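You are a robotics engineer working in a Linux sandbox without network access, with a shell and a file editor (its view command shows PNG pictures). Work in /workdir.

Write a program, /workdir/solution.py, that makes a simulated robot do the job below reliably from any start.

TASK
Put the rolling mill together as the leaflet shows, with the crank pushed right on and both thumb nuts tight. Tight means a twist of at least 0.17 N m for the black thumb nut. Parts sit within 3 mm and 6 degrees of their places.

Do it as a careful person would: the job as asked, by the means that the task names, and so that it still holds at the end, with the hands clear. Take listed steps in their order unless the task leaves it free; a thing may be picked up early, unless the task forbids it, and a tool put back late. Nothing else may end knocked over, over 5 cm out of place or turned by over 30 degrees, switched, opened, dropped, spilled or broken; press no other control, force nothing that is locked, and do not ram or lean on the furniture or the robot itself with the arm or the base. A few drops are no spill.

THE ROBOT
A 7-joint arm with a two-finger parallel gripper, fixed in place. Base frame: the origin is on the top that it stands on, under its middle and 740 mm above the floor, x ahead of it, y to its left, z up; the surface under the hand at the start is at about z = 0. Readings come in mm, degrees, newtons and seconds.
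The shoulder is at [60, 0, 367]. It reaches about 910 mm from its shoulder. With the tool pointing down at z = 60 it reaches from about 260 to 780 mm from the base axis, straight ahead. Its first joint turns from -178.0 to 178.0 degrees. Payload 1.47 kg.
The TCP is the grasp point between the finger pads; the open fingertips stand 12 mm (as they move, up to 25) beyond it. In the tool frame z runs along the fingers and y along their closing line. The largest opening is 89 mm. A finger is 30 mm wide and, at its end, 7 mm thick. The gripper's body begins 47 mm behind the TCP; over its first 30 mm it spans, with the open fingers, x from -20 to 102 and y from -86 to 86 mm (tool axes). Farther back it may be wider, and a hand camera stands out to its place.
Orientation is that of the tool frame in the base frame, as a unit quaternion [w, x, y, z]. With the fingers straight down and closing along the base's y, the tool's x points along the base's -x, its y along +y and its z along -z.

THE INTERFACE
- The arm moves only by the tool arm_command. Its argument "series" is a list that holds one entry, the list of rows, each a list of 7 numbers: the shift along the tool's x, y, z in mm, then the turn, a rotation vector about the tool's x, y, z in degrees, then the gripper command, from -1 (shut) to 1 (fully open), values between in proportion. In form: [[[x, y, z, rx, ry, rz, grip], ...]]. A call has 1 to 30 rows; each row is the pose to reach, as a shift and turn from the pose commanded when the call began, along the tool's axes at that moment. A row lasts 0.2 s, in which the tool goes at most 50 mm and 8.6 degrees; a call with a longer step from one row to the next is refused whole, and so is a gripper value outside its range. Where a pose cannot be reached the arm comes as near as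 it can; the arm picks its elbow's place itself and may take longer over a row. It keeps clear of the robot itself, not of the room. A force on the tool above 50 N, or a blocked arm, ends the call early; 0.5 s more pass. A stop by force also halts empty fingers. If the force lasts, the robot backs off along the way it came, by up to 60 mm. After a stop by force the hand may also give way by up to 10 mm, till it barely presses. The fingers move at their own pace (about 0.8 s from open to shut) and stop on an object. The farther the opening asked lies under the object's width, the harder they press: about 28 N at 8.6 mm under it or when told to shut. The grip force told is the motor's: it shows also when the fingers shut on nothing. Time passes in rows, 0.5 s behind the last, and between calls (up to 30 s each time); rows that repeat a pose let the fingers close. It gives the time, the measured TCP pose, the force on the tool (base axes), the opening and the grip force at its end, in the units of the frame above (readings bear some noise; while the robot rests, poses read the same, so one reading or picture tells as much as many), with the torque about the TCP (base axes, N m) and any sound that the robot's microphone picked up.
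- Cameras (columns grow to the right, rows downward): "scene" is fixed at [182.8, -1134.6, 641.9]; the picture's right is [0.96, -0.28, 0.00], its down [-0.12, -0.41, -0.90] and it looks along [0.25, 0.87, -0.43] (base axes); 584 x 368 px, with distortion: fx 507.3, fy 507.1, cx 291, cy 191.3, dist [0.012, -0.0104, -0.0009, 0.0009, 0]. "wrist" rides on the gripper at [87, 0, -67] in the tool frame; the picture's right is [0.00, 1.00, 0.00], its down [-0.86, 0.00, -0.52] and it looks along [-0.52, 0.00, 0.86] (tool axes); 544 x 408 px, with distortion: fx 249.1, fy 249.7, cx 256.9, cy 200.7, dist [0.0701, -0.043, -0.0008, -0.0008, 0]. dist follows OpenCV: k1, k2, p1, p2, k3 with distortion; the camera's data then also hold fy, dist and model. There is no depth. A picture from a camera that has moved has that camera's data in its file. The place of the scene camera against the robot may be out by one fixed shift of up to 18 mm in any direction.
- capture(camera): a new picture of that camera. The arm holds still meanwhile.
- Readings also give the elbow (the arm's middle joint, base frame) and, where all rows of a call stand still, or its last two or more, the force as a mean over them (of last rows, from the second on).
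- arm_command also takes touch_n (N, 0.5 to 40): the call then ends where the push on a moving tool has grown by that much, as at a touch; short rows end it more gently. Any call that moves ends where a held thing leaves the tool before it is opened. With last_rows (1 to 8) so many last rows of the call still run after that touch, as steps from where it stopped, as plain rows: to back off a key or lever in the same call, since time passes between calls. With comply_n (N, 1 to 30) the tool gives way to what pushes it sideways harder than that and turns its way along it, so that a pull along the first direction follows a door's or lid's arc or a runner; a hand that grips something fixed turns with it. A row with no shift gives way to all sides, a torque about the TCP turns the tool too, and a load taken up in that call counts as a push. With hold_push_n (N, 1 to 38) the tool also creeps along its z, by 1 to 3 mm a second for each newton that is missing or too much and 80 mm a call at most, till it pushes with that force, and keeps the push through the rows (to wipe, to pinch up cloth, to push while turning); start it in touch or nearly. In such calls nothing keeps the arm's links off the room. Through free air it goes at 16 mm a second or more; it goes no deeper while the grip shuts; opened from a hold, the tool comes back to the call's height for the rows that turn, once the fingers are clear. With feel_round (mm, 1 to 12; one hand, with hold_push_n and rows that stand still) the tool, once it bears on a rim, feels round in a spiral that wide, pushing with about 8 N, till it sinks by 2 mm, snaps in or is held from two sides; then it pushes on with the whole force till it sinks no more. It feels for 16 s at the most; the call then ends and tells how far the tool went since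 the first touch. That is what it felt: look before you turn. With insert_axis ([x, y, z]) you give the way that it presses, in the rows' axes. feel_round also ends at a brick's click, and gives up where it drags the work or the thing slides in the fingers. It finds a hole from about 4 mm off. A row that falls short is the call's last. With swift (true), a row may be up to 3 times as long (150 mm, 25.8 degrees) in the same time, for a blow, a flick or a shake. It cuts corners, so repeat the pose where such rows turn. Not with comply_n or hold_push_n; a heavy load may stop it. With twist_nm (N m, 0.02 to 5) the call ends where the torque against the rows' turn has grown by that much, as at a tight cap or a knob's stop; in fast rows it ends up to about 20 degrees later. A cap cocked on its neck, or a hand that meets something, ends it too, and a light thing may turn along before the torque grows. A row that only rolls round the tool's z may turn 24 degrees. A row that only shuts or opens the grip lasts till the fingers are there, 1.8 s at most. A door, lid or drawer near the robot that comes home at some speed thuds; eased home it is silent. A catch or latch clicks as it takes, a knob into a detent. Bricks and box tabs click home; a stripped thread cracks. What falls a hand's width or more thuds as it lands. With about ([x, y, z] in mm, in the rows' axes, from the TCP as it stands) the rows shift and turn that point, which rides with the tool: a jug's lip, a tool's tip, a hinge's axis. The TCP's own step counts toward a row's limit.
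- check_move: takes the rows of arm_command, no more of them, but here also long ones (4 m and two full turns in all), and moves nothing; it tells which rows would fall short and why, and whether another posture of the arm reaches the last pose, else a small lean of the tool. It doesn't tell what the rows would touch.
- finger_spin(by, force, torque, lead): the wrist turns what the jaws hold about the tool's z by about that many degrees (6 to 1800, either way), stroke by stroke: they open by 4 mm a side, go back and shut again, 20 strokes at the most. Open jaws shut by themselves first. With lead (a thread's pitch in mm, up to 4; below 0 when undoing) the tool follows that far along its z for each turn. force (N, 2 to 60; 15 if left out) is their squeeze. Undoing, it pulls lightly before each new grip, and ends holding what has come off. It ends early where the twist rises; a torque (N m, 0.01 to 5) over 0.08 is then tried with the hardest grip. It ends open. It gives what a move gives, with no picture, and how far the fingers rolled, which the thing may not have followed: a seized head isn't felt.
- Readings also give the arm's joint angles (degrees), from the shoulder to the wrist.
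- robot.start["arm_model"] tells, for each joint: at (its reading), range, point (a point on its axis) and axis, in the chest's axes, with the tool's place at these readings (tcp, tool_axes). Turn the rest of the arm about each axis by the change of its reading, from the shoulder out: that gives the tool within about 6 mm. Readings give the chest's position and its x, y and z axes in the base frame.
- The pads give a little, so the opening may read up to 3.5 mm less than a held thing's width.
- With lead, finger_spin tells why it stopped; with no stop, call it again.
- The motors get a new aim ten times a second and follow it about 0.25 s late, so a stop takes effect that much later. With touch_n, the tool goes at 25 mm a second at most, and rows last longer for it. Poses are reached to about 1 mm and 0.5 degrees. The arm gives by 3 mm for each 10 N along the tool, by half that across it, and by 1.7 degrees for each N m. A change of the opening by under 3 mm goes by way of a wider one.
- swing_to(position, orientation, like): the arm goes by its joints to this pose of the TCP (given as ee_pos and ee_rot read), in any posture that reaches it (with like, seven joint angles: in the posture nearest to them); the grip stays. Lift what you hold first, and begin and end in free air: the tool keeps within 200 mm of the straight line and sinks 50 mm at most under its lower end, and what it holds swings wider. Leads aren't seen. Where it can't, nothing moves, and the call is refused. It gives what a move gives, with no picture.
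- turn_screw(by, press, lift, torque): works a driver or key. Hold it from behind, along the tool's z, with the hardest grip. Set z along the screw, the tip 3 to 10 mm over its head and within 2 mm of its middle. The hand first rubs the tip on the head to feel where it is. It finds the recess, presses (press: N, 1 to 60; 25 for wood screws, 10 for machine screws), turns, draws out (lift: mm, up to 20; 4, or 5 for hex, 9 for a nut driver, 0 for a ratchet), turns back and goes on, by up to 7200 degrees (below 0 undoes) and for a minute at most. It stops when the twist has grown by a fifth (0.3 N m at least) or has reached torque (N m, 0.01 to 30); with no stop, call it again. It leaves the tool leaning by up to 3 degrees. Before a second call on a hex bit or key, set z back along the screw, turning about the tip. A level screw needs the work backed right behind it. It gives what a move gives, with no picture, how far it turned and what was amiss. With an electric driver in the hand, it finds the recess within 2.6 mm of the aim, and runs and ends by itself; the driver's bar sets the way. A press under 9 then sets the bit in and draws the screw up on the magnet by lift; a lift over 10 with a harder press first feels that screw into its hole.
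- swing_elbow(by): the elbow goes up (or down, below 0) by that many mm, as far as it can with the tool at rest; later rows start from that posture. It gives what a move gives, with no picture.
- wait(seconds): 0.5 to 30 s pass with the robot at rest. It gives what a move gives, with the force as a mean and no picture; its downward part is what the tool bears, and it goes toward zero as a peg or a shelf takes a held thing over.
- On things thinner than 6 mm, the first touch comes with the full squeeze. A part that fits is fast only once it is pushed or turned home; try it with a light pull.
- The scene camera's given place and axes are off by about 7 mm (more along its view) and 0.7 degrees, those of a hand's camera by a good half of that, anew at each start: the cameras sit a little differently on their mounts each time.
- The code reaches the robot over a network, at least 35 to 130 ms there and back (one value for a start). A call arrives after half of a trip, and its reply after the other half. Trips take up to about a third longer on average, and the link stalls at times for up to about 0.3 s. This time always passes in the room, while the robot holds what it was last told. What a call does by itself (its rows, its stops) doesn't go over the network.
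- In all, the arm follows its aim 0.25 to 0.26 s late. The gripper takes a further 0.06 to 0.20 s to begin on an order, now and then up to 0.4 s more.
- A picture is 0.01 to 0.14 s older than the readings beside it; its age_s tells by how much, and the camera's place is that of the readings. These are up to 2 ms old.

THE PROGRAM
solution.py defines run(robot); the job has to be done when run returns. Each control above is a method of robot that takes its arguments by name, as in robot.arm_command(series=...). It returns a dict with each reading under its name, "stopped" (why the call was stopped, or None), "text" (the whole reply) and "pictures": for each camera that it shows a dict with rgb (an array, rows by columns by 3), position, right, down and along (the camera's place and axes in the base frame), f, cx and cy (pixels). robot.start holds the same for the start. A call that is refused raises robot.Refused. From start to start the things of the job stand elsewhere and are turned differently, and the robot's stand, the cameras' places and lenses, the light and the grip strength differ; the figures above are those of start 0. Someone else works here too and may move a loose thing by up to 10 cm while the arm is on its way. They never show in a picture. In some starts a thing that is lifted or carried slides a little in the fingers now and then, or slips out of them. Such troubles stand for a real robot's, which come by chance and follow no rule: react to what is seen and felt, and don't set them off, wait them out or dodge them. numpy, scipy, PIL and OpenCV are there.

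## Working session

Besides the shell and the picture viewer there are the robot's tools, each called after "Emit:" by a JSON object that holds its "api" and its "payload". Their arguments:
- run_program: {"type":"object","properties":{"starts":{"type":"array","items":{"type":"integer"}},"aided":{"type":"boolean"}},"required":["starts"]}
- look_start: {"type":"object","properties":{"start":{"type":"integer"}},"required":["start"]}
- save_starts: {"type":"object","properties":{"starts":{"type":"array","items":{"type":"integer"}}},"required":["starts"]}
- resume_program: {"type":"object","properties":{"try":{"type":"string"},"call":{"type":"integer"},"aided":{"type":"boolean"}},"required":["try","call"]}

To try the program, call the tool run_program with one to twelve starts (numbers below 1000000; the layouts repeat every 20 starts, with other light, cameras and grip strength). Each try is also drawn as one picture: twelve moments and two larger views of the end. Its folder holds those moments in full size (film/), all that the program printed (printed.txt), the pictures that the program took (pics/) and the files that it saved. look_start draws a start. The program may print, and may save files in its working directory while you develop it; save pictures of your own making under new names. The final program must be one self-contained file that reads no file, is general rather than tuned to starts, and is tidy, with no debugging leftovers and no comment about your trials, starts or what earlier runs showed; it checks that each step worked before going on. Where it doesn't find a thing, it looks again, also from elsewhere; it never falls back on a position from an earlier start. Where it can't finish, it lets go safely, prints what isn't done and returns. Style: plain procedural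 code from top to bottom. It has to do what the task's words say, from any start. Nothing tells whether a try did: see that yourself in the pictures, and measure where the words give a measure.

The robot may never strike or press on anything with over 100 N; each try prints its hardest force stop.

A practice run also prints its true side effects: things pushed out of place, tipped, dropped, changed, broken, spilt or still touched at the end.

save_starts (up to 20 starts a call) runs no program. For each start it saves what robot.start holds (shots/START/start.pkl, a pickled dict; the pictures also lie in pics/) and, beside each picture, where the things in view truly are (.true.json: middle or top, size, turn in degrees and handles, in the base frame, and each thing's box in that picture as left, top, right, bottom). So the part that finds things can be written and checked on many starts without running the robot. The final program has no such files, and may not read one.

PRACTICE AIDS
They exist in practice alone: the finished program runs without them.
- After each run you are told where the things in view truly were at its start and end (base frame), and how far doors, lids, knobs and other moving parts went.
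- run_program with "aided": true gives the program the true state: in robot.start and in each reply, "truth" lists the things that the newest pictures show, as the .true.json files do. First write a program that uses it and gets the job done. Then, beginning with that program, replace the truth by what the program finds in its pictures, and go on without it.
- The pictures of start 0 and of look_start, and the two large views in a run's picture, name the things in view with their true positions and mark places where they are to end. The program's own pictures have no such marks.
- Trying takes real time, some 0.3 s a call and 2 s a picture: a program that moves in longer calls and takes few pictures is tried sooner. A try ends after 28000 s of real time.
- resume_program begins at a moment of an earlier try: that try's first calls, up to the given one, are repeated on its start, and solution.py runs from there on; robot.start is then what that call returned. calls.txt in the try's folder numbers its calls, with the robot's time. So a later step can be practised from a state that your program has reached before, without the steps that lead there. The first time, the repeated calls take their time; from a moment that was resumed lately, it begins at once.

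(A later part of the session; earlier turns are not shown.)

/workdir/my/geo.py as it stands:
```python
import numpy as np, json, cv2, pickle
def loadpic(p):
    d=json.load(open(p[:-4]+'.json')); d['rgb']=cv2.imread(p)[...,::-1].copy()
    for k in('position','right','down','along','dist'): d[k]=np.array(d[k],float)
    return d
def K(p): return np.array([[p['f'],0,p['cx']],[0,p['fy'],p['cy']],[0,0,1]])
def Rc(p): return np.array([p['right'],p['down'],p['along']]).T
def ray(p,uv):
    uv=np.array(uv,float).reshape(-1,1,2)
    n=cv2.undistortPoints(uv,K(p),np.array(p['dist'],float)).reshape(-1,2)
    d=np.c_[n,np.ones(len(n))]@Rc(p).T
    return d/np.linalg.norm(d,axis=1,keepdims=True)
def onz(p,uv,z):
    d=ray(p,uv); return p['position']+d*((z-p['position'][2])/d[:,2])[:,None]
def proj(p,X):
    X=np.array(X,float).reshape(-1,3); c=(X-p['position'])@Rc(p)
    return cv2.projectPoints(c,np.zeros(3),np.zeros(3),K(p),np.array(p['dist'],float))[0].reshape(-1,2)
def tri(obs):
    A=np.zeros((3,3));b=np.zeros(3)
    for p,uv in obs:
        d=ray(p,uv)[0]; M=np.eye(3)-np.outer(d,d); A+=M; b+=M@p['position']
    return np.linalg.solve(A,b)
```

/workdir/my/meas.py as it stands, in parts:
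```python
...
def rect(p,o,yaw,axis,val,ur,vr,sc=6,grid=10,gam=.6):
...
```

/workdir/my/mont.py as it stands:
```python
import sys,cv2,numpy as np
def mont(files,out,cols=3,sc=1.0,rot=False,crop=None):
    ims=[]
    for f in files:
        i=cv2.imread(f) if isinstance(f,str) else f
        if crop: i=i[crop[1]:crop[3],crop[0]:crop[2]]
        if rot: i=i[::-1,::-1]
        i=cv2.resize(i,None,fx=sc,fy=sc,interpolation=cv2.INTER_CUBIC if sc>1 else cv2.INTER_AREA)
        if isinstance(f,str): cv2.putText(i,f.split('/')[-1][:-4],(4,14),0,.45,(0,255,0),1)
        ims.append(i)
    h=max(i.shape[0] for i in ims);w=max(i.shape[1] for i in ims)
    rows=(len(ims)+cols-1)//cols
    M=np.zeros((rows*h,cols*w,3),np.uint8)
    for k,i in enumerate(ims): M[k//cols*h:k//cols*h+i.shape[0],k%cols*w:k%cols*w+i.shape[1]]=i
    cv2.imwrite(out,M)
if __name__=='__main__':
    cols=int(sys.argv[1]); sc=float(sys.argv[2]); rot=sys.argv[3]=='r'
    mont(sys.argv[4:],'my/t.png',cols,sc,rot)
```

View /workdir/my/t.png

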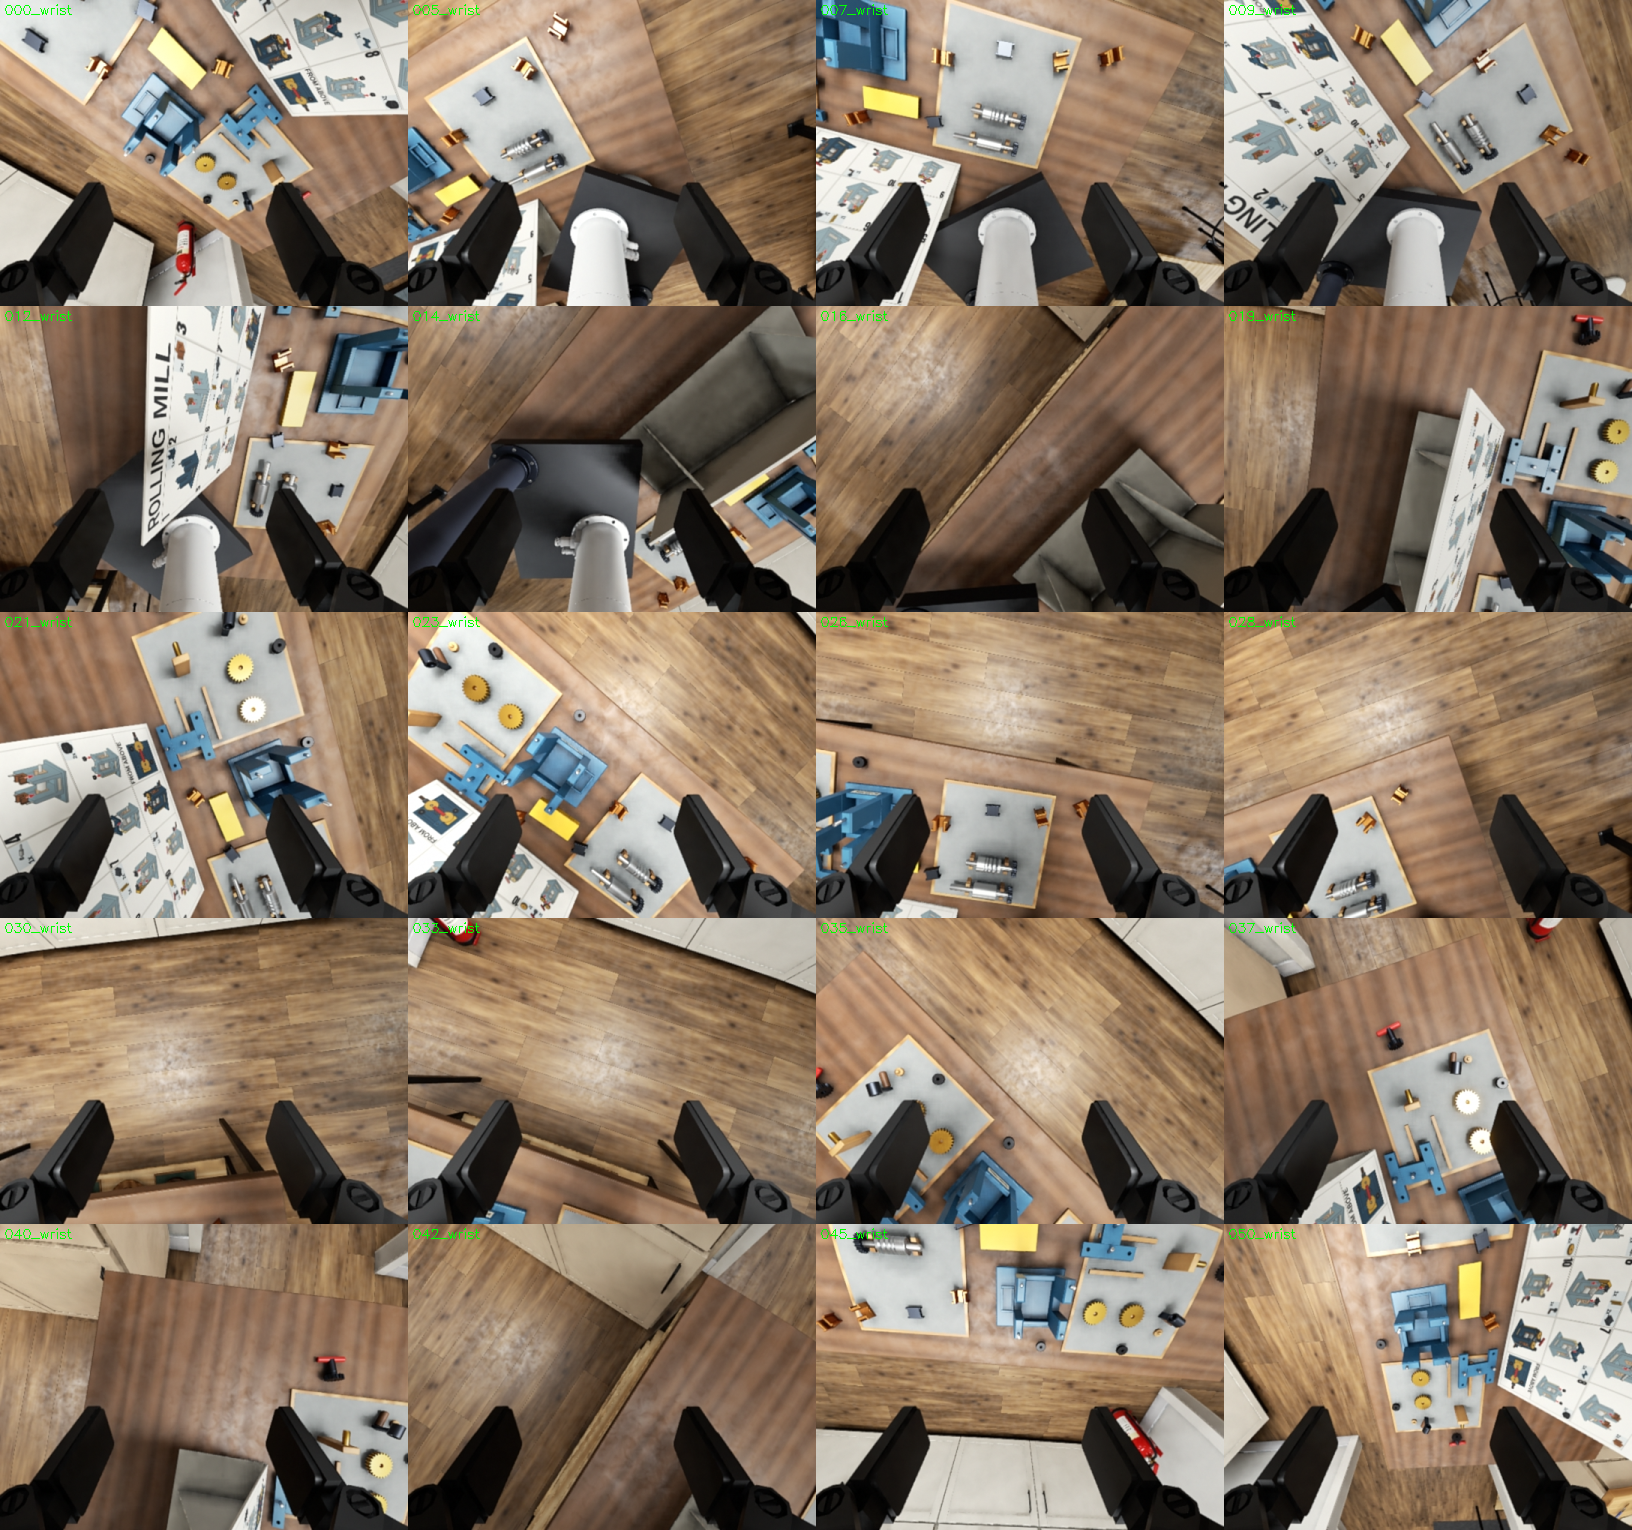

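Emit:
{"api": "run_program", "payload": {"starts": [1,2,3,4,5,6,7,8,9], "aided": true}}

```text
start 1: the program ran to its end; ended at 43 s after 37 calls; force stops 0; side effects: none; picture: runs/012_start1/film.png
truly, at the start (base frame, mm): rolling mill frame middle [414.0, 136.0, 74.0], turned -42.0 degrees; bronze bearing block middle [498.0, 1.0, 16.0], turned 22.0 degrees; bronze bearing block middle [335.0, -276.0, 19.0], turned 134.0 degrees; bronze bearing block middle [533.0, 164.0, 16.0], turned -22.0 degrees; bronze bearing block middle [472.0, 267.0, 16.0], turned 40.0 degrees; long shaft roller middle [254.0, 5.0, 28.0], turned 45.0 degrees; steel pressure block middle [652.0, 46.0, 6.0], turned 56.0 degrees; grooved roller middle [290.0, -51.0, 28.0], turned 45.0 degrees; steel pressure block middle [610.0, 138.0, 6.0], turned -179.0 degrees; yellow gear guard middle [369.0, -156.0, 62.0], turned -42.0 degrees; mill top plate middle [583.0, 289.0, 28.0], turned 119.0 degrees; brass adjusting gear middle [666.0, 226.0, 21.0], turned 44.0 degrees; brass adjusting gear middle [727.0, 286.0, 21.0], turned 44.0 degrees; red adjusting handle middle [782.0, 144.0, 26.0], turned -161.0 degrees; rolling mill crank middle [704.0, 475.0, 37.0], turned 168.0 degrees; black thumb nut middle [740.0, 203.0, 16.0], turned 73.0 degrees
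truly, at the end (base frame, mm): rolling mill frame middle [414.0, 136.0, 74.0], turned -42.0 degrees; bronze bearing block middle [498.0, 1.0, 16.0], turned 22.0 degrees; bronze bearing block middle [335.0, -276.0, 19.0], turned 134.0 degrees; bronze bearing block middle [533.0, 164.0, 16.0], turned -22.0 degrees; bronze bearing block middle [472.0, 267.0, 16.0], turned 40.0 degrees; long shaft roller middle [254.0, 5.0, 28.0], turned 45.0 degrees; steel pressure block middle [652.0, 46.0, 6.0], turned 56.0 degrees; grooved roller middle [290.0, -51.0, 28.0], turned 45.0 degrees; steel pressure block middle [610.0, 138.0, 6.0], turned -179.0 degrees; yellow gear guard middle [369.0, -156.0, 62.0], turned -42.0 degrees; mill top plate middle [583.0, 289.0, 28.0], turned 119.0 degrees; brass adjusting gear middle [666.0, 226.0, 21.0], turned 44.0 degrees; brass adjusting gear middle [727.0, 286.0, 21.0], turned 44.0 degrees; red adjusting handle middle [782.0, 144.0, 26.0], turned -161.0 degrees; rolling mill crank middle [704.0, 475.0, 37.0], turned 168.0 degrees; black thumb nut middle [740.0, 203.0, 16.0], turned 73.0 degrees

start 2: the program ran to its end; ended at 46 s after 37 calls; force stops 0; side effects: none; picture: runs/012_start2/film.png
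truly, at the start (base frame, mm): rolling mill frame middle [525.0, 56.0, 74.0], turned 48.0 degrees; bronze bearing block middle [586.0, -72.0, 16.0], turned -81.0 degrees; bronze bearing block middle [312.0, -230.0, 24.0], turned -97.0 degrees; bronze bearing block middle [398.0, -286.0, 24.0], turned -84.0 degrees; bronze bearing block middle [680.0, 73.0, 16.0], turned 156.0 degrees; long shaft roller middle [325.0, -66.0, 28.0], turned 45.0 degrees; steel pressure block middle [675.0, -7.0, 6.0], turned -172.0 degrees; grooved roller middle [361.0, -122.0, 28.0], turned 45.0 degrees; steel pressure block middle [220.0, -275.0, 6.0], turned 14.0 degrees; yellow gear guard middle [447.0, 125.0, 54.0], turned 129.0 degrees; mill top plate middle [639.0, 204.0, 28.0], turned -45.0 degrees; brass adjusting gear middle [729.0, 153.0, 21.0], turned 45.0 degrees; brass adjusting gear middle [790.0, 212.0, 21.0], turned 45.0 degrees; red adjusting handle middle [658.0, 365.0, 26.0], turned 129.0 degrees; rolling mill crank middle [844.0, 239.0, 37.0], turned 118.0 degrees; black thumb nut middle [764.0, 71.0, 16.0], turned -162.0 degrees
truly, at the end (base frame, mm): rolling mill frame middle [525.0, 56.0, 74.0], turned 48.0 degrees; bronze bearing block middle [586.0, -72.0, 16.0], turned -81.0 degrees; bronze bearing block middle [312.0, -230.0, 24.0], turned -97.0 degrees; bronze bearing block middle [398.0, -286.0, 24.0], turned -84.0 degrees; bronze bearing block middle [680.0, 73.0, 16.0], turned 156.0 degrees; long shaft roller middle [325.0, -66.0, 28.0], turned 45.0 degrees; steel pressure block middle [675.0, -7.0, 6.0], turned -172.0 degrees; grooved roller middle [361.0, -122.0, 28.0], turned 45.0 degrees; steel pressure block middle [220.0, -275.0, 6.0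], turned 14.0 degrees; yellow gear guard middle [447.0, 125.0, 54.0], turned 129.0 degrees; mill top plate middle [639.0, 204.0, 28.0], turned -45.0 degrees; brass adjusting gear middle [729.0, 153.0, 21.0], turned 45.0 degrees; brass adjusting gear middle [790.0, 212.0, 21.0], turned 45.0 degrees; red adjusting handle middle [658.0, 365.0, 26.0], turned 129.0 degrees; rolling mill crank middle [844.0, 239.0, 37.0], turned 118.0 degrees; black thumb nut middle [764.0, 71.0, 16.0], turned -162.0 degrees

start 3: the program ran to its end; ended at 42 s after 36 calls; force stops 0; side effects: none; picture: runs/012_start3/film.png
truly, at the start (base frame, mm): rolling mill frame middle [513.0, 50.0, 74.0], turned 52.0 degrees; bronze bearing block middle [400.0, -373.0, 16.0], turned 31.0 degrees; bronze bearing block middle [339.0, -322.0, 24.0], turned -152.0 degrees; bronze bearing block middle [302.0, -255.0, 24.0], turned -158.0 degrees; bronze bearing block middle [512.0, -195.0, 24.0], turned -2.0 degrees; long shaft roller middle [289.0, -101.0, 28.0], turned 45.0 degrees; steel pressure block middle [478.0, -265.0, 12.0], turned -78.0 degrees; grooved roller middle [325.0, -157.0, 28.0], turned 45.0 degrees; steel pressure block middle [301.0, -396.0, 6.0], turned 117.0 degrees; yellow gear guard middle [542.0, -93.0, 54.0], turned -121.0 degrees; mill top plate middle [824.0, 271.0, 20.0], turned -153.0 degrees; brass adjusting gear middle [697.0, 110.0, 21.0], turned 45.0 degrees; brass adjusting gear middle [757.0, 170.0, 21.0], turned 45.0 degrees; red adjusting handle middle [652.0, -16.0, 26.0], turned 50.0 degrees; rolling mill crank middle [697.0, 424.0, 23.0], turned -73.0 degrees; black thumb nut middle [670.0, 46.0, 8.0], turned 125.0 degrees
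truly, at the end (base frame, mm): rolling mill frame middle [513.0, 50.0, 74.0], turned 52.0 degrees; bronze bearing block middle [400.0, -373.0, 16.0], turned 31.0 degrees; bronze bearing block middle [339.0, -322.0, 24.0], turned -152.0 degrees; bronze bearing block middle [302.0, -255.0, 24.0], turned -158.0 degrees; bronze bearing block middle [512.0, -195.0, 24.0], turned -2.0 degrees; long shaft roller middle [289.0, -101.0, 28.0], turned 45.0 degrees; steel pressure block middle [478.0, -265.0, 12.0], turned -78.0 degrees; grooved roller middle [325.0, -157.0, 28.0], turned 45.0 degrees; steel pressure block middle [301.0, -396.0, 6.0], turned 117.0 degrees; yellow gear guard middle [542.0, -93.0, 54.0], turned -121.0 degrees; mill top plate middle [824.0, 271.0, 20.0], turned -153.0 degrees; brass adjusting gear middle [697.0, 110.0, 21.0], turned 45.0 degrees; brass adjusting gear middle [757.0, 170.0, 21.0], turned 45.0 degrees; red adjusting handle middle [652.0, -16.0, 26.0], turned 50.0 degrees; rolling mill crank middle [697.0, 424.0, 23.0], turned -73.0 degrees; black thumb nut middle [670.0, 46.0, 8.0], turned 125.0 degrees

start 4: the program ran to its end; ended at 42 s after 36 calls; force stops 0; side effects: none; picture: runs/012_start4/film.png
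truly, at the start (base frame, mm): rolling mill frame middle [586.0, 13.0, 74.0], turned -27.0 degrees; bronze bearing block middle [381.0, 70.0, 16.0], turned 77.0 degrees; bronze bearing block middle [234.0, -250.0, 24.0], turned -174.0 degrees; bronze bearing block middle [284.0, -181.0, 24.0], turned -9.0 degrees; bronze bearing block middle [431.0, 115.0, 16.0], turned 99.0 degrees; long shaft roller middle [242.0, -61.0, 28.0], turned 43.0 degrees; steel pressure block middle [551.0, -121.0, 6.0], turned 146.0 degrees; grooved roller middle [276.0, -118.0, 28.0], turned 43.0 degrees; steel pressure block middle [412.0, -202.0, 14.0], turned 93.0 degrees; yellow gear guard middle [361.0, -352.0, 54.0], turned 155.0 degrees; mill top plate middle [599.0, 239.0, 28.0], turned 45.0 degrees; brass adjusting gear middle [661.0, 145.0, 21.0], turned 45.0 degrees; brass adjusting gear middle [721.0, 205.0, 21.0], turned 45.0 degrees; red adjusting handle middle [483.0, 165.0, 12.0], turned 154.0 degrees; rolling mill crank middle [646.0, 357.0, 37.0], turned 108.0 degrees; black thumb nut middle [766.0, 74.0, 8.0], turned 119.0 degrees
truly, at the end (base frame, mm): rolling mill frame middle [586.0, 13.0, 74.0], turned -27.0 degrees; bronze bearing block middle [381.0, 70.0, 16.0], turned 77.0 degrees; bronze bearing block middle [234.0, -250.0, 24.0], turned -174.0 degrees; bronze bearing block middle [284.0, -181.0, 24.0], turned -9.0 degrees; bronze bearing block middle [431.0, 115.0, 16.0], turned 99.0 degrees; long shaft roller middle [242.0, -61.0, 28.0], turned 43.0 degrees; steel pressure block middle [551.0, -121.0, 6.0], turned 146.0 degrees; grooved roller middle [276.0, -118.0, 28.0], turned 43.0 degrees; steel pressure block middle [412.0, -202.0, 14.0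], turned 93.0 degrees; yellow gear guard middle [361.0, -352.0, 54.0], turned 155.0 degrees; mill top plate middle [599.0, 239.0, 28.0], turned 45.0 degrees; brass adjusting gear middle [661.0, 145.0, 21.0], turned 45.0 degrees; brass adjusting gear middle [721.0, 205.0, 21.0], turned 45.0 degrees; red adjusting handle middle [483.0, 165.0, 12.0], turned 154.0 degrees; rolling mill crank middle [646.0, 357.0, 37.0], turned 108.0 degrees; black thumb nut middle [766.0, 74.0, 8.0], turned 119.0 degrees

start 5: the program ran to its end; ended at 45 s after 36 calls; force stops 0; side effects: none; picture: runs/012_start5/film.png
truly, at the start (base frame, mm): rolling mill frame middle [518.0, -30.0, 74.0], turned 64.0 degrees; bronze bearing block middle [447.0, -161.0, 20.0], turned -80.0 degrees; bronze bearing block middle [158.0, -225.0, 24.0], turned -61.0 degrees; bronze bearing block middle [238.0, -236.0, 24.0], turned -69.0 degrees; bronze bearing block middle [274.0, -342.0, 21.0], turned -145.0 degrees; long shaft roller middle [178.0, -76.0, 28.0], turned 45.0 degrees; steel pressure block middle [382.0, -238.0, 11.0], turned -97.0 degrees; grooved roller middle [214.0, -132.0, 28.0], turned 45.0 degrees; steel pressure block middle [325.0, -198.0, 14.0], turned -169.0 degrees; yellow gear guard middle [261.0, 52.0, 13.0], turned -160.0 degrees; mill top plate middle [405.0, 112.0, 12.0], turned 136.0 degrees; brass adjusting gear middle [577.0, 154.0, 21.0], turned 35.0 degrees; brass adjusting gear middle [647.0, 203.0, 21.0], turned 35.0 degrees; red adjusting handle middle [650.0, 408.0, 34.0], turned 56.0 degrees; rolling mill crank middle [669.0, 317.0, 37.0], turned -168.0 degrees; black thumb nut middle [666.0, 91.0, 16.0], turned -9.0 degrees
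truly, at the end (base frame, mm): rolling mill frame middle [518.0, -30.0, 74.0], turned 64.0 degrees; bronze bearing block middle [447.0, -161.0, 20.0], turned -80.0 degrees; bronze bearing block middle [158.0, -225.0, 24.0], turned -61.0 degrees; bronze bearing block middle [238.0, -236.0, 24.0], turned -69.0 degrees; bronze bearing block middle [274.0, -342.0, 21.0], turned -145.0 degrees; long shaft roller middle [178.0, -76.0, 28.0], turned 45.0 degrees; steel pressure block middle [382.0, -238.0, 11.0], turned -97.0 degrees; grooved roller middle [214.0, -132.0, 28.0], turned 45.0 degrees; steel pressure block middle [325.0, -198.0, 14.0], turned -169.0 degrees; yellow gear guard middle [261.0, 52.0, 13.0], turned -160.0 degrees; mill top plate middle [405.0, 112.0, 12.0], turned 136.0 degrees; brass adjusting gear middle [577.0, 154.0, 21.0], turned 35.0 degrees; brass adjusting gear middle [647.0, 203.0, 21.0], turned 35.0 degrees; red adjusting handle middle [650.0, 408.0, 34.0], turned 56.0 degrees; rolling mill crank middle [669.0, 317.0, 37.0], turned -168.0 degrees; black thumb nut middle [666.0, 91.0, 16.0], turned -9.0 degrees

start 6: the program ran to its end; ended at 44 s after 36 calls; force stops 0; side effects: none; picture: runs/012_start6/film.png
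truly, at the start (base frame, mm): rolling mill frame middle [449.0, 122.0, 74.0], turned 50.0 degrees; bronze bearing block middle [484.0, -151.0, 16.0], turned -80.0 degrees; bronze bearing block middle [517.0, -36.0, 16.0], turned 116.0 degrees; bronze bearing block middle [612.0, 24.0, 16.0], turned -41.0 degrees; bronze bearing block middle [424.0, -206.0, 16.0], turned 22.0 degrees; long shaft roller middle [254.0, 5.0, 28.0], turned 45.0 degrees; steel pressure block middle [339.0, 69.0, 14.0], turned -59.0 degrees; grooved roller middle [290.0, -51.0, 28.0], turned 45.0 degrees; steel pressure block middle [488.0, 6.0, 6.0], turned 112.0 degrees; yellow gear guard middle [376.0, -262.0, 54.0], turned 150.0 degrees; mill top plate middle [630.0, 320.0, 28.0], turned 40.0 degrees; brass adjusting gear middle [683.0, 220.0, 21.0], turned 40.0 degrees; brass adjusting gear middle [748.0, 275.0, 21.0], turned 40.0 degrees; red adjusting handle middle [771.0, 126.0, 26.0], turned 151.0 degrees; rolling mill crank middle [721.0, 416.0, 37.0], turned -43.0 degrees; black thumb nut middle [574.0, 153.0, 8.0], turned 104.0 degrees
truly, at the end (base frame, mm): rolling mill frame middle [449.0, 122.0, 74.0], turned 50.0 degrees; bronze bearing block middle [484.0, -151.0, 16.0], turned -80.0 degrees; bronze bearing block middle [517.0, -36.0, 16.0], turned 116.0 degrees; bronze bearing block middle [612.0, 24.0, 16.0], turned -41.0 degrees; bronze bearing block middle [424.0, -206.0, 16.0], turned 22.0 degrees; long shaft roller middle [254.0, 5.0, 28.0], turned 45.0 degrees; steel pressure block middle [339.0, 69.0, 14.0], turned -59.0 degrees; grooved roller middle [290.0, -51.0, 28.0], turned 45.0 degrees; steel pressure block middle [488.0, 6.0, 6.0], turned 112.0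 degrees; yellow gear guard middle [376.0, -262.0, 54.0], turned 150.0 degrees; mill top plate middle [630.0, 320.0, 28.0], turned 40.0 degrees; brass adjusting gear middle [683.0, 220.0, 21.0], turned 40.0 degrees; brass adjusting gear middle [748.0, 275.0, 21.0], turned 40.0 degrees; red adjusting handle middle [771.0, 126.0, 26.0], turned 151.0 degrees; rolling mill crank middle [721.0, 416.0, 37.0], turned -43.0 degrees; black thumb nut middle [574.0, 153.0, 8.0], turned 104.0 degrees

start 7: the program ran to its end; ended at 43 s after 36 calls; force stops 0; side effects: none; picture: runs/012_start7/film.png
truly, at the start (base frame, mm): rolling mill frame middle [566.0, -20.0, 74.0], turned 121.0 degrees; bronze bearing block middle [493.0, -280.0, 24.0], turned -44.0 degrees; bronze bearing block middle [421.0, -430.0, 16.0], turned 81.0 degrees; bronze bearing block middle [356.0, -454.0, 16.0], turned -36.0 degrees; bronze bearing block middle [423.0, -79.0, 24.0], turned 45.0 degrees; long shaft roller middle [320.0, -113.0, 28.0], turned 45.0 degrees; steel pressure block middle [713.0, -86.0, 6.0], turned 84.0 degrees; grooved roller middle [356.0, -168.0, 28.0], turned 45.0 degrees; steel pressure block middle [457.0, -244.0, 14.0], turned -54.0 degrees; yellow gear guard middle [252.0, -313.0, 54.0], turned 179.0 degrees; mill top plate middle [667.0, 141.0, 28.0], turned -103.0 degrees; brass adjusting gear middle [751.0, 71.0, 21.0], turned 44.0 degrees; brass adjusting gear middle [812.0, 130.0, 21.0], turned 44.0 degrees; red adjusting handle middle [784.0, 312.0, 34.0], turned -86.0 degrees; rolling mill crank middle [854.0, 223.0, 37.0], turned -90.0 degrees; black thumb nut middle [670.0, -131.0, 8.0], turned 4.0 degrees
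truly, at the end (base frame, mm): rolling mill frame middle [566.0, -20.0, 74.0], turned 121.0 degrees; bronze bearing block middle [493.0, -280.0, 24.0], turned -44.0 degrees; bronze bearing block middle [421.0, -430.0, 16.0], turned 81.0 degrees; bronze bearing block middle [356.0, -454.0, 16.0], turned -36.0 degrees; bronze bearing block middle [423.0, -79.0, 24.0], turned 45.0 degrees; long shaft roller middle [320.0, -113.0, 28.0], turned 45.0 degrees; steel pressure block middle [713.0, -86.0, 6.0], turned 84.0 degrees; grooved roller middle [356.0, -168.0, 28.0], turned 45.0 degrees; steel pressure block middle [457.0, -244.0, 14.0], turned -54.0 degrees; yellow gear guard middle [252.0, -313.0, 54.0], turned 179.0 degrees; mill top plate middle [667.0, 141.0, 28.0], turned -103.0 degrees; brass adjusting gear middle [751.0, 71.0, 21.0], turned 44.0 degrees; brass adjusting gear middle [812.0, 130.0, 21.0], turned 44.0 degrees; red adjusting handle middle [784.0, 312.0, 34.0], turned -86.0 degrees; rolling mill crank middle [854.0, 223.0, 37.0], turned -90.0 degrees; black thumb nut middle [670.0, -131.0, 8.0], turned 4.0 degrees

start 8: the program ran to its end; ended at 44 s after 36 calls; force stops 0; side effects: none; picture: runs/012_start8/film.png
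truly, at the start (base frame, mm): rolling mill frame middle [408.0, 129.0, 74.0], turned -154.0 degrees; bronze bearing block middle [318.0, -208.0, 24.0], turned 144.0 degrees; bronze bearing block middle [355.0, -174.0, 24.0], turned -47.0 degrees; bronze bearing block middle [415.0, -220.0, 16.0], turned -124.0 degrees; bronze bearing block middle [249.0, -180.0, 24.0], turned 46.0 degrees; long shaft roller middle [219.0, -30.0, 28.0], turned 45.0 degrees; steel pressure block middle [466.0, -144.0, 11.0], turned -104.0 degrees; grooved roller middle [255.0, -86.0, 28.0], turned 45.0 degrees; steel pressure block middle [250.0, -253.0, 14.0], turned -127.0 degrees; yellow gear guard middle [591.0, 87.0, 54.0], turned -139.0 degrees; mill top plate middle [523.0, -33.0, 12.0], turned -91.0 degrees; brass adjusting gear middle [622.0, 182.0, 21.0], turned 45.0 degrees; brass adjusting gear middle [681.0, 243.0, 21.0], turned 45.0 degrees; red adjusting handle middle [801.0, 260.0, 34.0], turned -117.0 degrees; rolling mill crank middle [746.0, 353.0, 37.0], turned -17.0 degrees; black thumb nut middle [736.0, 94.0, 8.0], turned 169.0 degrees
truly, at the end (base frame, mm): rolling mill frame middle [408.0, 129.0, 74.0], turned -154.0 degrees; bronze bearing block middle [318.0, -208.0, 24.0], turned 144.0 degrees; bronze bearing block middle [355.0, -174.0, 24.0], turned -47.0 degrees; bronze bearing block middle [415.0, -220.0, 16.0], turned -124.0 degrees; bronze bearing block middle [249.0, -180.0, 24.0], turned 46.0 degrees; long shaft roller middle [219.0, -30.0, 28.0], turned 45.0 degrees; steel pressure block middle [466.0, -144.0, 11.0], turned -104.0 degrees; grooved roller middle [255.0, -86.0, 28.0], turned 45.0 degrees; steel pressure block middle [250.0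, -253.0, 14.0], turned -127.0 degrees; yellow gear guard middle [591.0, 87.0, 54.0], turned -139.0 degrees; mill top plate middle [523.0, -33.0, 12.0], turned -91.0 degrees; brass adjusting gear middle [622.0, 182.0, 21.0], turned 45.0 degrees; brass adjusting gear middle [681.0, 243.0, 21.0], turned 45.0 degrees; red adjusting handle middle [801.0, 260.0, 34.0], turned -117.0 degrees; rolling mill crank middle [746.0, 353.0, 37.0], turned -17.0 degrees; black thumb nut middle [736.0, 94.0, 8.0], turned 169.0 degrees

start 9: the program ran to its end; ended at 45 s after 37 calls; force stops 0; side effects: none; picture: runs/012_start9/film.png
truly, at the start (base frame, mm): rolling mill frame middle [467.0, 97.0, 74.0], turned -94.0 degrees; bronze bearing block middle [428.0, -273.0, 16.0], turned 62.0 degrees; bronze bearing block middle [219.0, -249.0, 20.0], turned -67.0 degrees; bronze bearing block middle [564.0, -72.0, 16.0], turned -125.0 degrees; bronze bearing block middle [304.0, -322.0, 22.0], turned -102.0 degrees; long shaft roller middle [254.0, -66.0, 28.0], turned 45.0 degrees; steel pressure block middle [386.0, -148.0, 14.0], turned 45.0 degrees; grooved roller middle [290.0, -122.0, 28.0], turned 45.0 degrees; steel pressure block middle [366.0, -25.0, 14.0], turned 16.0 degrees; yellow gear guard middle [473.0, -132.0, 62.0], turned 118.0 degrees; mill top plate middle [684.0, 361.0, 20.0], turned 169.0 degrees; brass adjusting gear middle [661.0, 145.0, 21.0], turned 45.0 degrees; brass adjusting gear middle [721.0, 205.0, 21.0], turned 45.0 degrees; red adjusting handle middle [583.0, 5.0, 26.0], turned -161.0 degrees; rolling mill crank middle [758.0, 272.0, 37.0], turned -153.0 degrees; black thumb nut middle [837.0, 121.0, 8.0],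 turned -105.0 degrees
truly, at the end (base frame, mm): rolling mill frame middle [467.0, 97.0, 74.0], turned -94.0 degrees; bronze bearing block middle [428.0, -273.0, 16.0], turned 62.0 degrees; bronze bearing block middle [219.0, -249.0, 20.0], turned -67.0 degrees; bronze bearing block middle [564.0, -72.0, 16.0], turned -125.0 degrees; bronze bearing block middle [304.0, -322.0, 22.0], turned -102.0 degrees; long shaft roller middle [254.0, -66.0, 28.0], turned 45.0 degrees; steel pressure block middle [386.0, -148.0, 14.0], turned 45.0 degrees; grooved roller middle [290.0, -122.0, 28.0], turned 45.0 degrees; steel pressure block middle [366.0, -25.0, 14.0], turned 16.0 degrees; yellow gear guard middle [473.0, -132.0, 62.0], turned 118.0 degrees; mill top plate middle [684.0, 361.0, 20.0], turned 169.0 degrees; brass adjusting gear middle [661.0, 145.0, 21.0], turned 45.0 degrees; brass adjusting gear middle [721.0, 205.0, 21.0], turned 45.0 degrees; red adjusting handle middle [583.0, 5.0, 26.0], turned -161.0 degrees; rolling mill crank middle [758.0, 272.0, 37.0], turned -153.0 degrees; black thumb nut middle [837.0, 121.0, 8.0], turned -105.0 degrees
```

```bash
cd /workdir
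python3 - <<'E'
import glob,sys
sys.path.insert(0,'my')
from mont import mont
F=[]
for s in range(1,10):
    f=sorted(glob.glob(f'runs/012_start{s}/pics/*wrist.png'))
    F+=[f[2],f[8]] if s!=9 else [f[2],f[8],f[4],f[5]]
mont(F,'my/t.png',4,.75)
E
```

```text
(no output)
```

View /workdir/my/t.png

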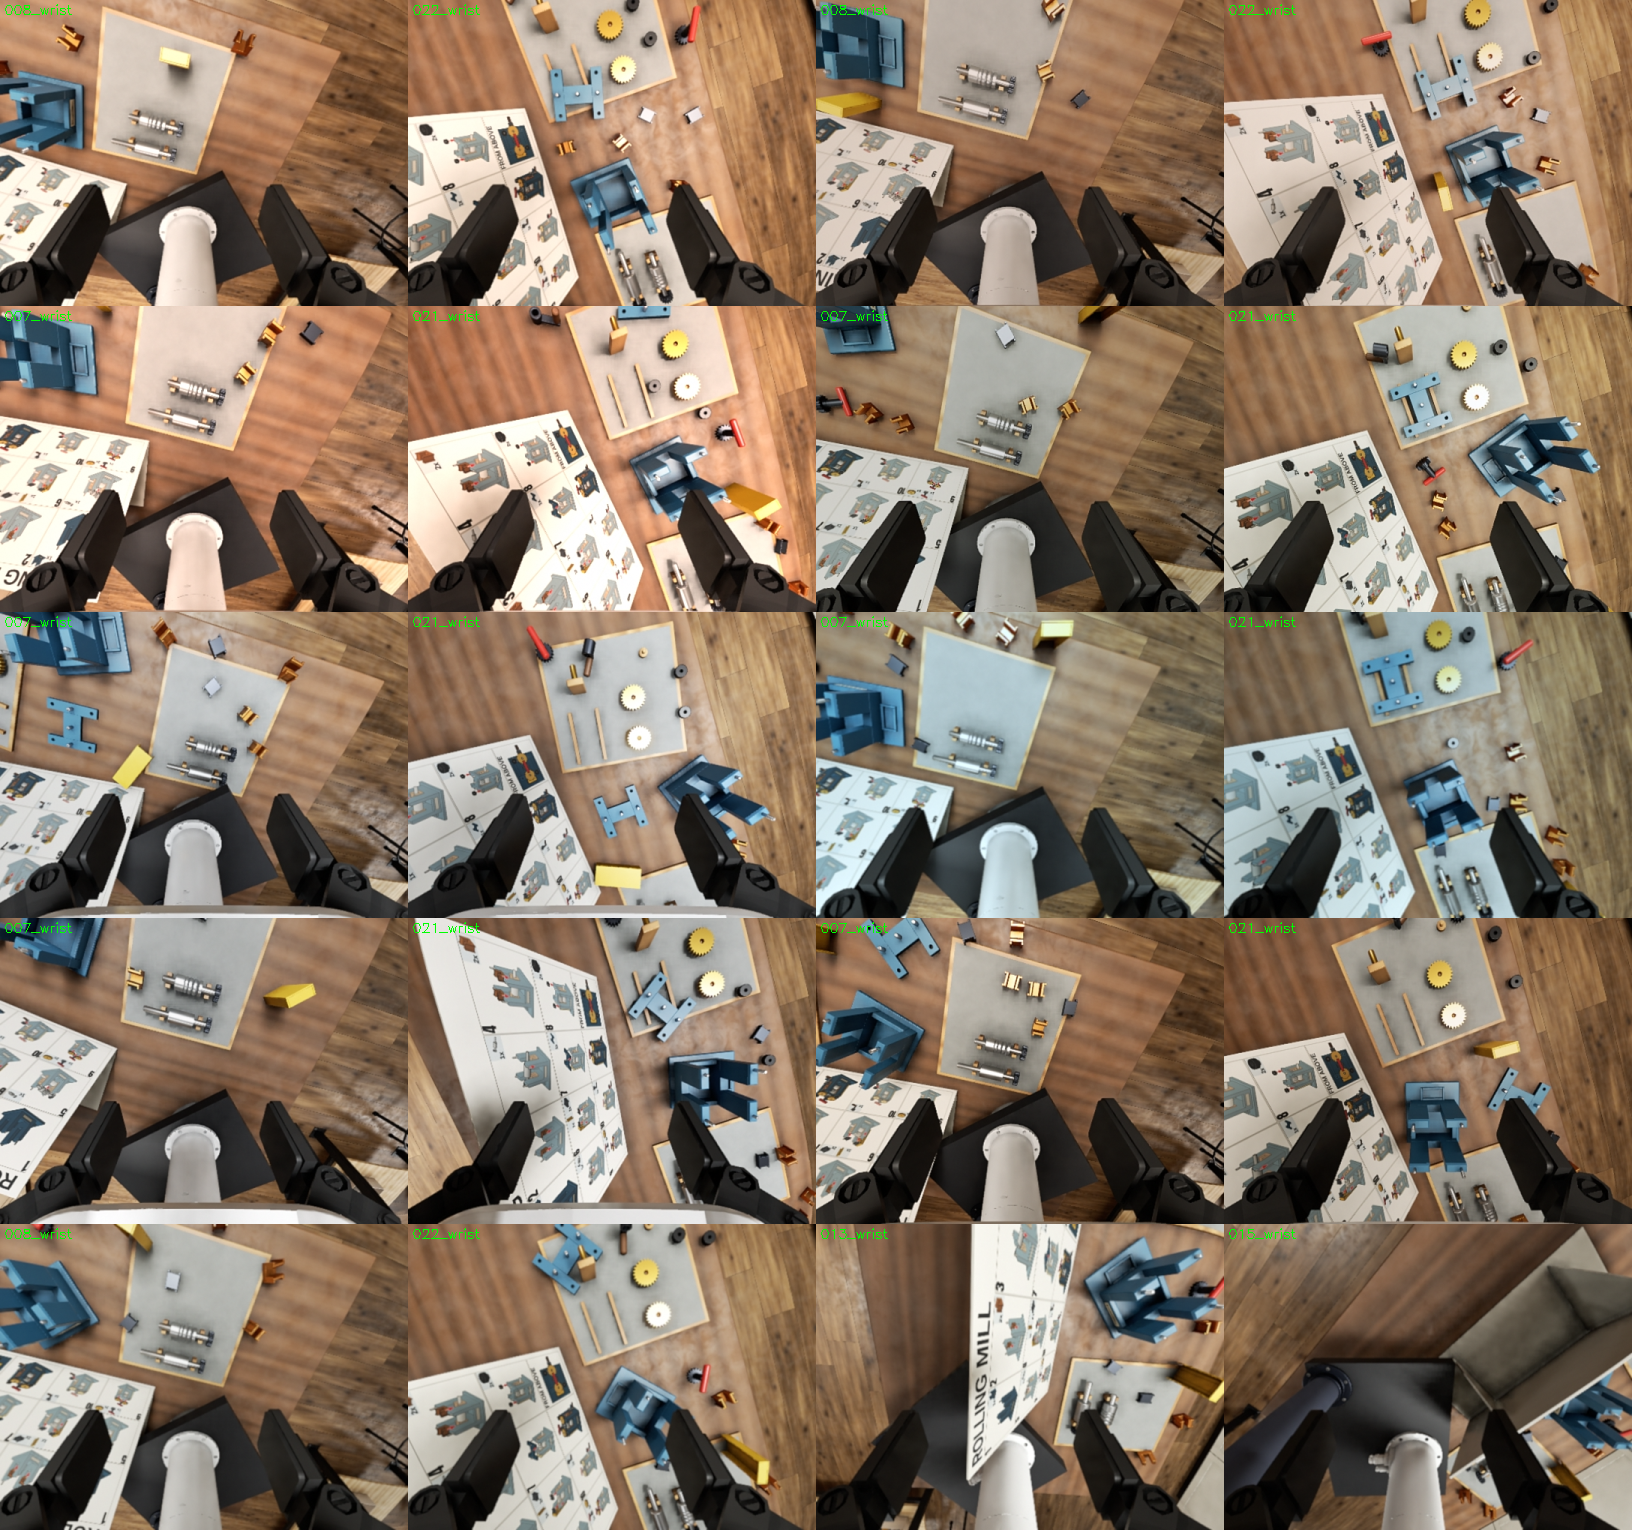

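```bash
cd /workdir && cat > my/load.py <<'E'
import sys,glob,pickle,json,time
sys.path.insert(0,'/workdir/my')
import numpy as np, cv2
from geo import loadpic
from mont import mont
def survey_dir(s): return 'runs/011_start0' if s==0 else f'runs/012_start{s}'
def load(d):
    F=sorted(glob.glob(d+'/pics/*wrist.png'))
    return [loadpic(f) for f in F]
def truth(s): return json.load(open(f'shots/{s%20}/pics/000_scene.true.json'))['things']
def start(s): return pickle.load(open(f'shots/{s%20}/start.pkl','rb'))
E
cat > my/v1.py <<'E'
exec(open('my/load.py').read())
from geo import proj,tri
for s in range(10):
    P=load(survey_dir(s)); out=[]
    for p in P[1:4]:
        uv=proj(p,[[60,0,220]]).astype(int)[0]; c=np.median(p['rgb'][uv[1]-8:uv[1]+8,uv[0]-12:uv[0]+12].reshape(-1,3),0); out.append((uv.tolist(),c.tolist(),(c/c[1]).round(2).tolist()))
    print(s,P[0]['rgb'].shape,P[0]['f'],P[0]['cx'],P[0]['cy'],out[1:], [np.median(p['rgb'][:200].reshape(-1,3),0).tolist() for p in (P[12],P[13])])
P=load(survey_dir(0)); mont([P[i]['rgb'][...,::-1].copy() for i in(1,2,3,5)],'my/t.png',2,1.5)
E
python3 my/v1.py
```

```text
0 (408, 544, 3) 249.1 256.9 200.7 [([255, 383], [188.0, 186.0, 182.0], [1.01, 1.0, 0.98]), ([256, 382], [204.0, 205.0, 202.0], [1.0, 1.0, 0.99])] [[158.0, 128.0, 97.0], [170.0, 138.0, 104.0]]
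1 (408, 544, 3) 249.1 256.9 200.7 [([255, 380], [226.0, 207.0, 194.0], [1.09, 1.0, 0.94]), ([257, 379], [255.0, 248.0, 236.0], [1.03, 1.0, 0.95])] [[158.0, 112.0, 74.0], [202.0, 150.0, 106.0]]
2 (408, 544, 3) 249.1 256.9 200.7 [([256, 380], [185.0, 171.0, 159.0], [1.08, 1.0, 0.93]), ([257, 380], [245.0, 228.5, 217.0], [1.07, 1.0, 0.95])] [[176.0, 132.0, 92.0], [187.0, 143.0, 100.0]]
3 (408, 544, 3) 249.1 256.9 200.7 [([255, 380], [245.0, 216.0, 198.0], [1.13, 1.0, 0.92]), ([256, 380], [255.0, 254.0, 239.0], [1.0, 1.0, 0.94])] [[168.0, 117.0, 80.0], [179.0, 127.0, 88.0]]
4 (408, 544, 3) 249.1 256.9 200.7 [([257, 382], [170.0, 168.0, 159.0], [1.01, 1.0, 0.95]), ([258, 379], [194.0, 195.0, 191.0], [0.99, 1.0, 0.98])] [[140.0, 110.0, 74.0], [155.0, 127.0, 90.0]]
5 (408, 544, 3) 249.1 256.9 200.7 [([255, 383], [184.0, 184.0, 184.0], [1.0, 1.0, 1.0]), ([255, 380], [233.0, 234.0, 235.5], [1.0, 1.0, 1.01])] [[154.0, 121.0, 88.0], [156.0, 126.0, 97.0]]
6 (408, 544, 3) 249.1 256.9 200.7 [([257, 381], [186.0, 204.0, 207.0], [0.91, 1.0, 1.01]), ([254, 383], [217.0, 240.0, 250.0], [0.9, 1.0, 1.04])] [[122.0, 108.0, 82.0], [133.0, 118.0, 88.0]]
7 (408, 544, 3) 249.1 256.9 200.7 [([256, 380], [140.0, 131.0, 121.5], [1.07, 1.0, 0.93]), ([257, 380], [151.0, 143.5, 136.0], [1.05, 1.0, 0.95])] [[120.0, 92.0, 65.0], [112.0, 84.0, 58.0]]
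8 (408, 544, 3) 249.1 256.9 200.7 [([256, 381], [182.0, 172.0, 162.0], [1.06, 1.0, 0.94]), ([256, 382], [207.0, 200.0, 192.0], [1.03, 1.0, 0.96])] [[115.0, 83.0, 54.0], [146.0, 109.0, 76.0]]
9 (408, 544, 3) 249.1 256.9 200.7 [([258, 380], [177.0, 175.0, 168.0], [1.01, 1.0, 0.96]), ([256, 382], [224.0, 223.0, 220.0], [1.0, 1.0, 0.99])] [[151.0, 116.0, 83.0], [170.0, 137.0, 99.0]]
```

View /workdir/my/t.png

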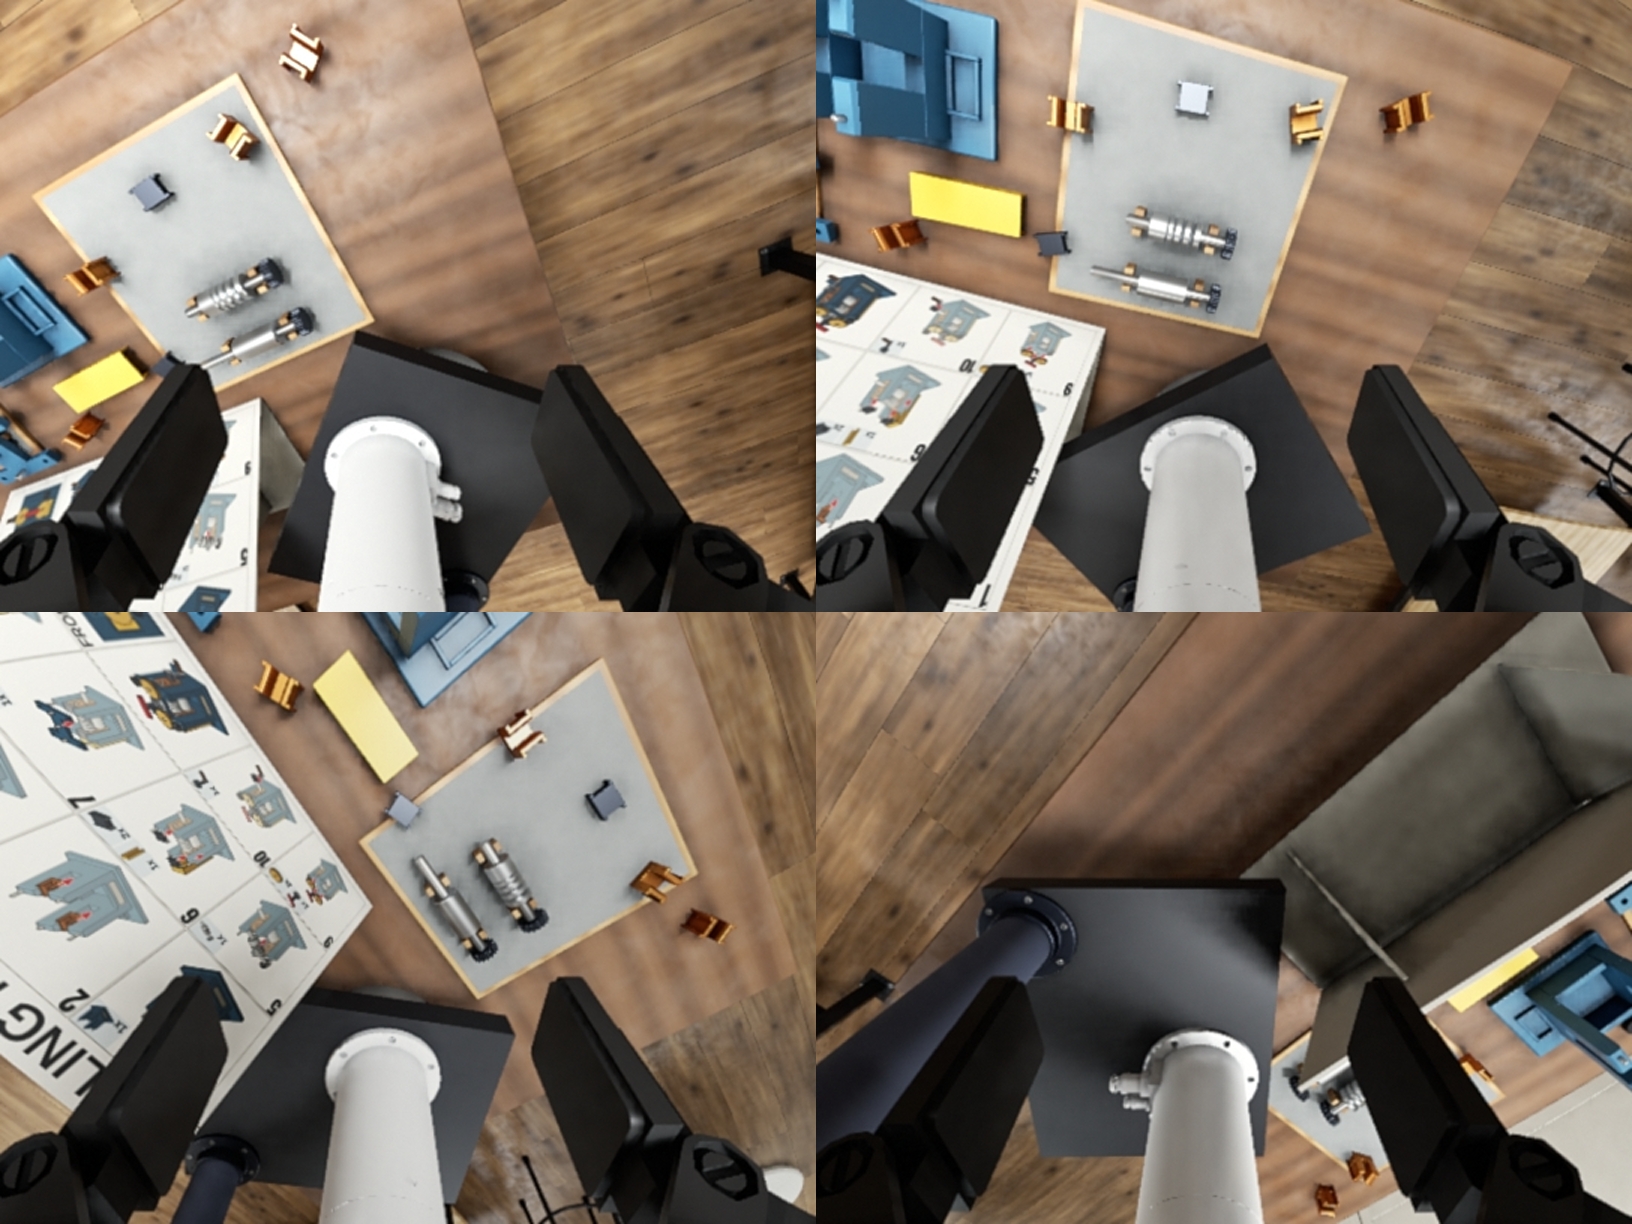

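```bash
cd /workdir && cat > my/v1.py <<'E'
exec(open('my/load.py').read())
from geo import proj,tri,onz
from meas import rect
ims=[]
for s in (0,5,7):
    P=load(survey_dir(s))
    ims+=[rect(P[i],np.zeros(3),0,'z',100,(-150,250),(-200,250),sc=1,grid=50,gam=.45) for i in (1,2,3,5)]
mont(ims,'my/t.png',4)
P=load(survey_dir(0))
a=np.array
print(tri([(P[1],a([353,343])/1.5),(P[2],a([1267-816,358])/1.5),(P[3],a([515,1037-612])/1.5)]),tri([(P[1],a([357,331])/1.5),(P[2],a([1266-816,344])/1.5),(P[3],a([507,1017-612])/1.5)]))
E
python3 my/v1.py
```

```text
[ 140.74400739 -129.86845408  100.57535167] [ 139.54615323 -131.12848978   69.7286791 ]
```

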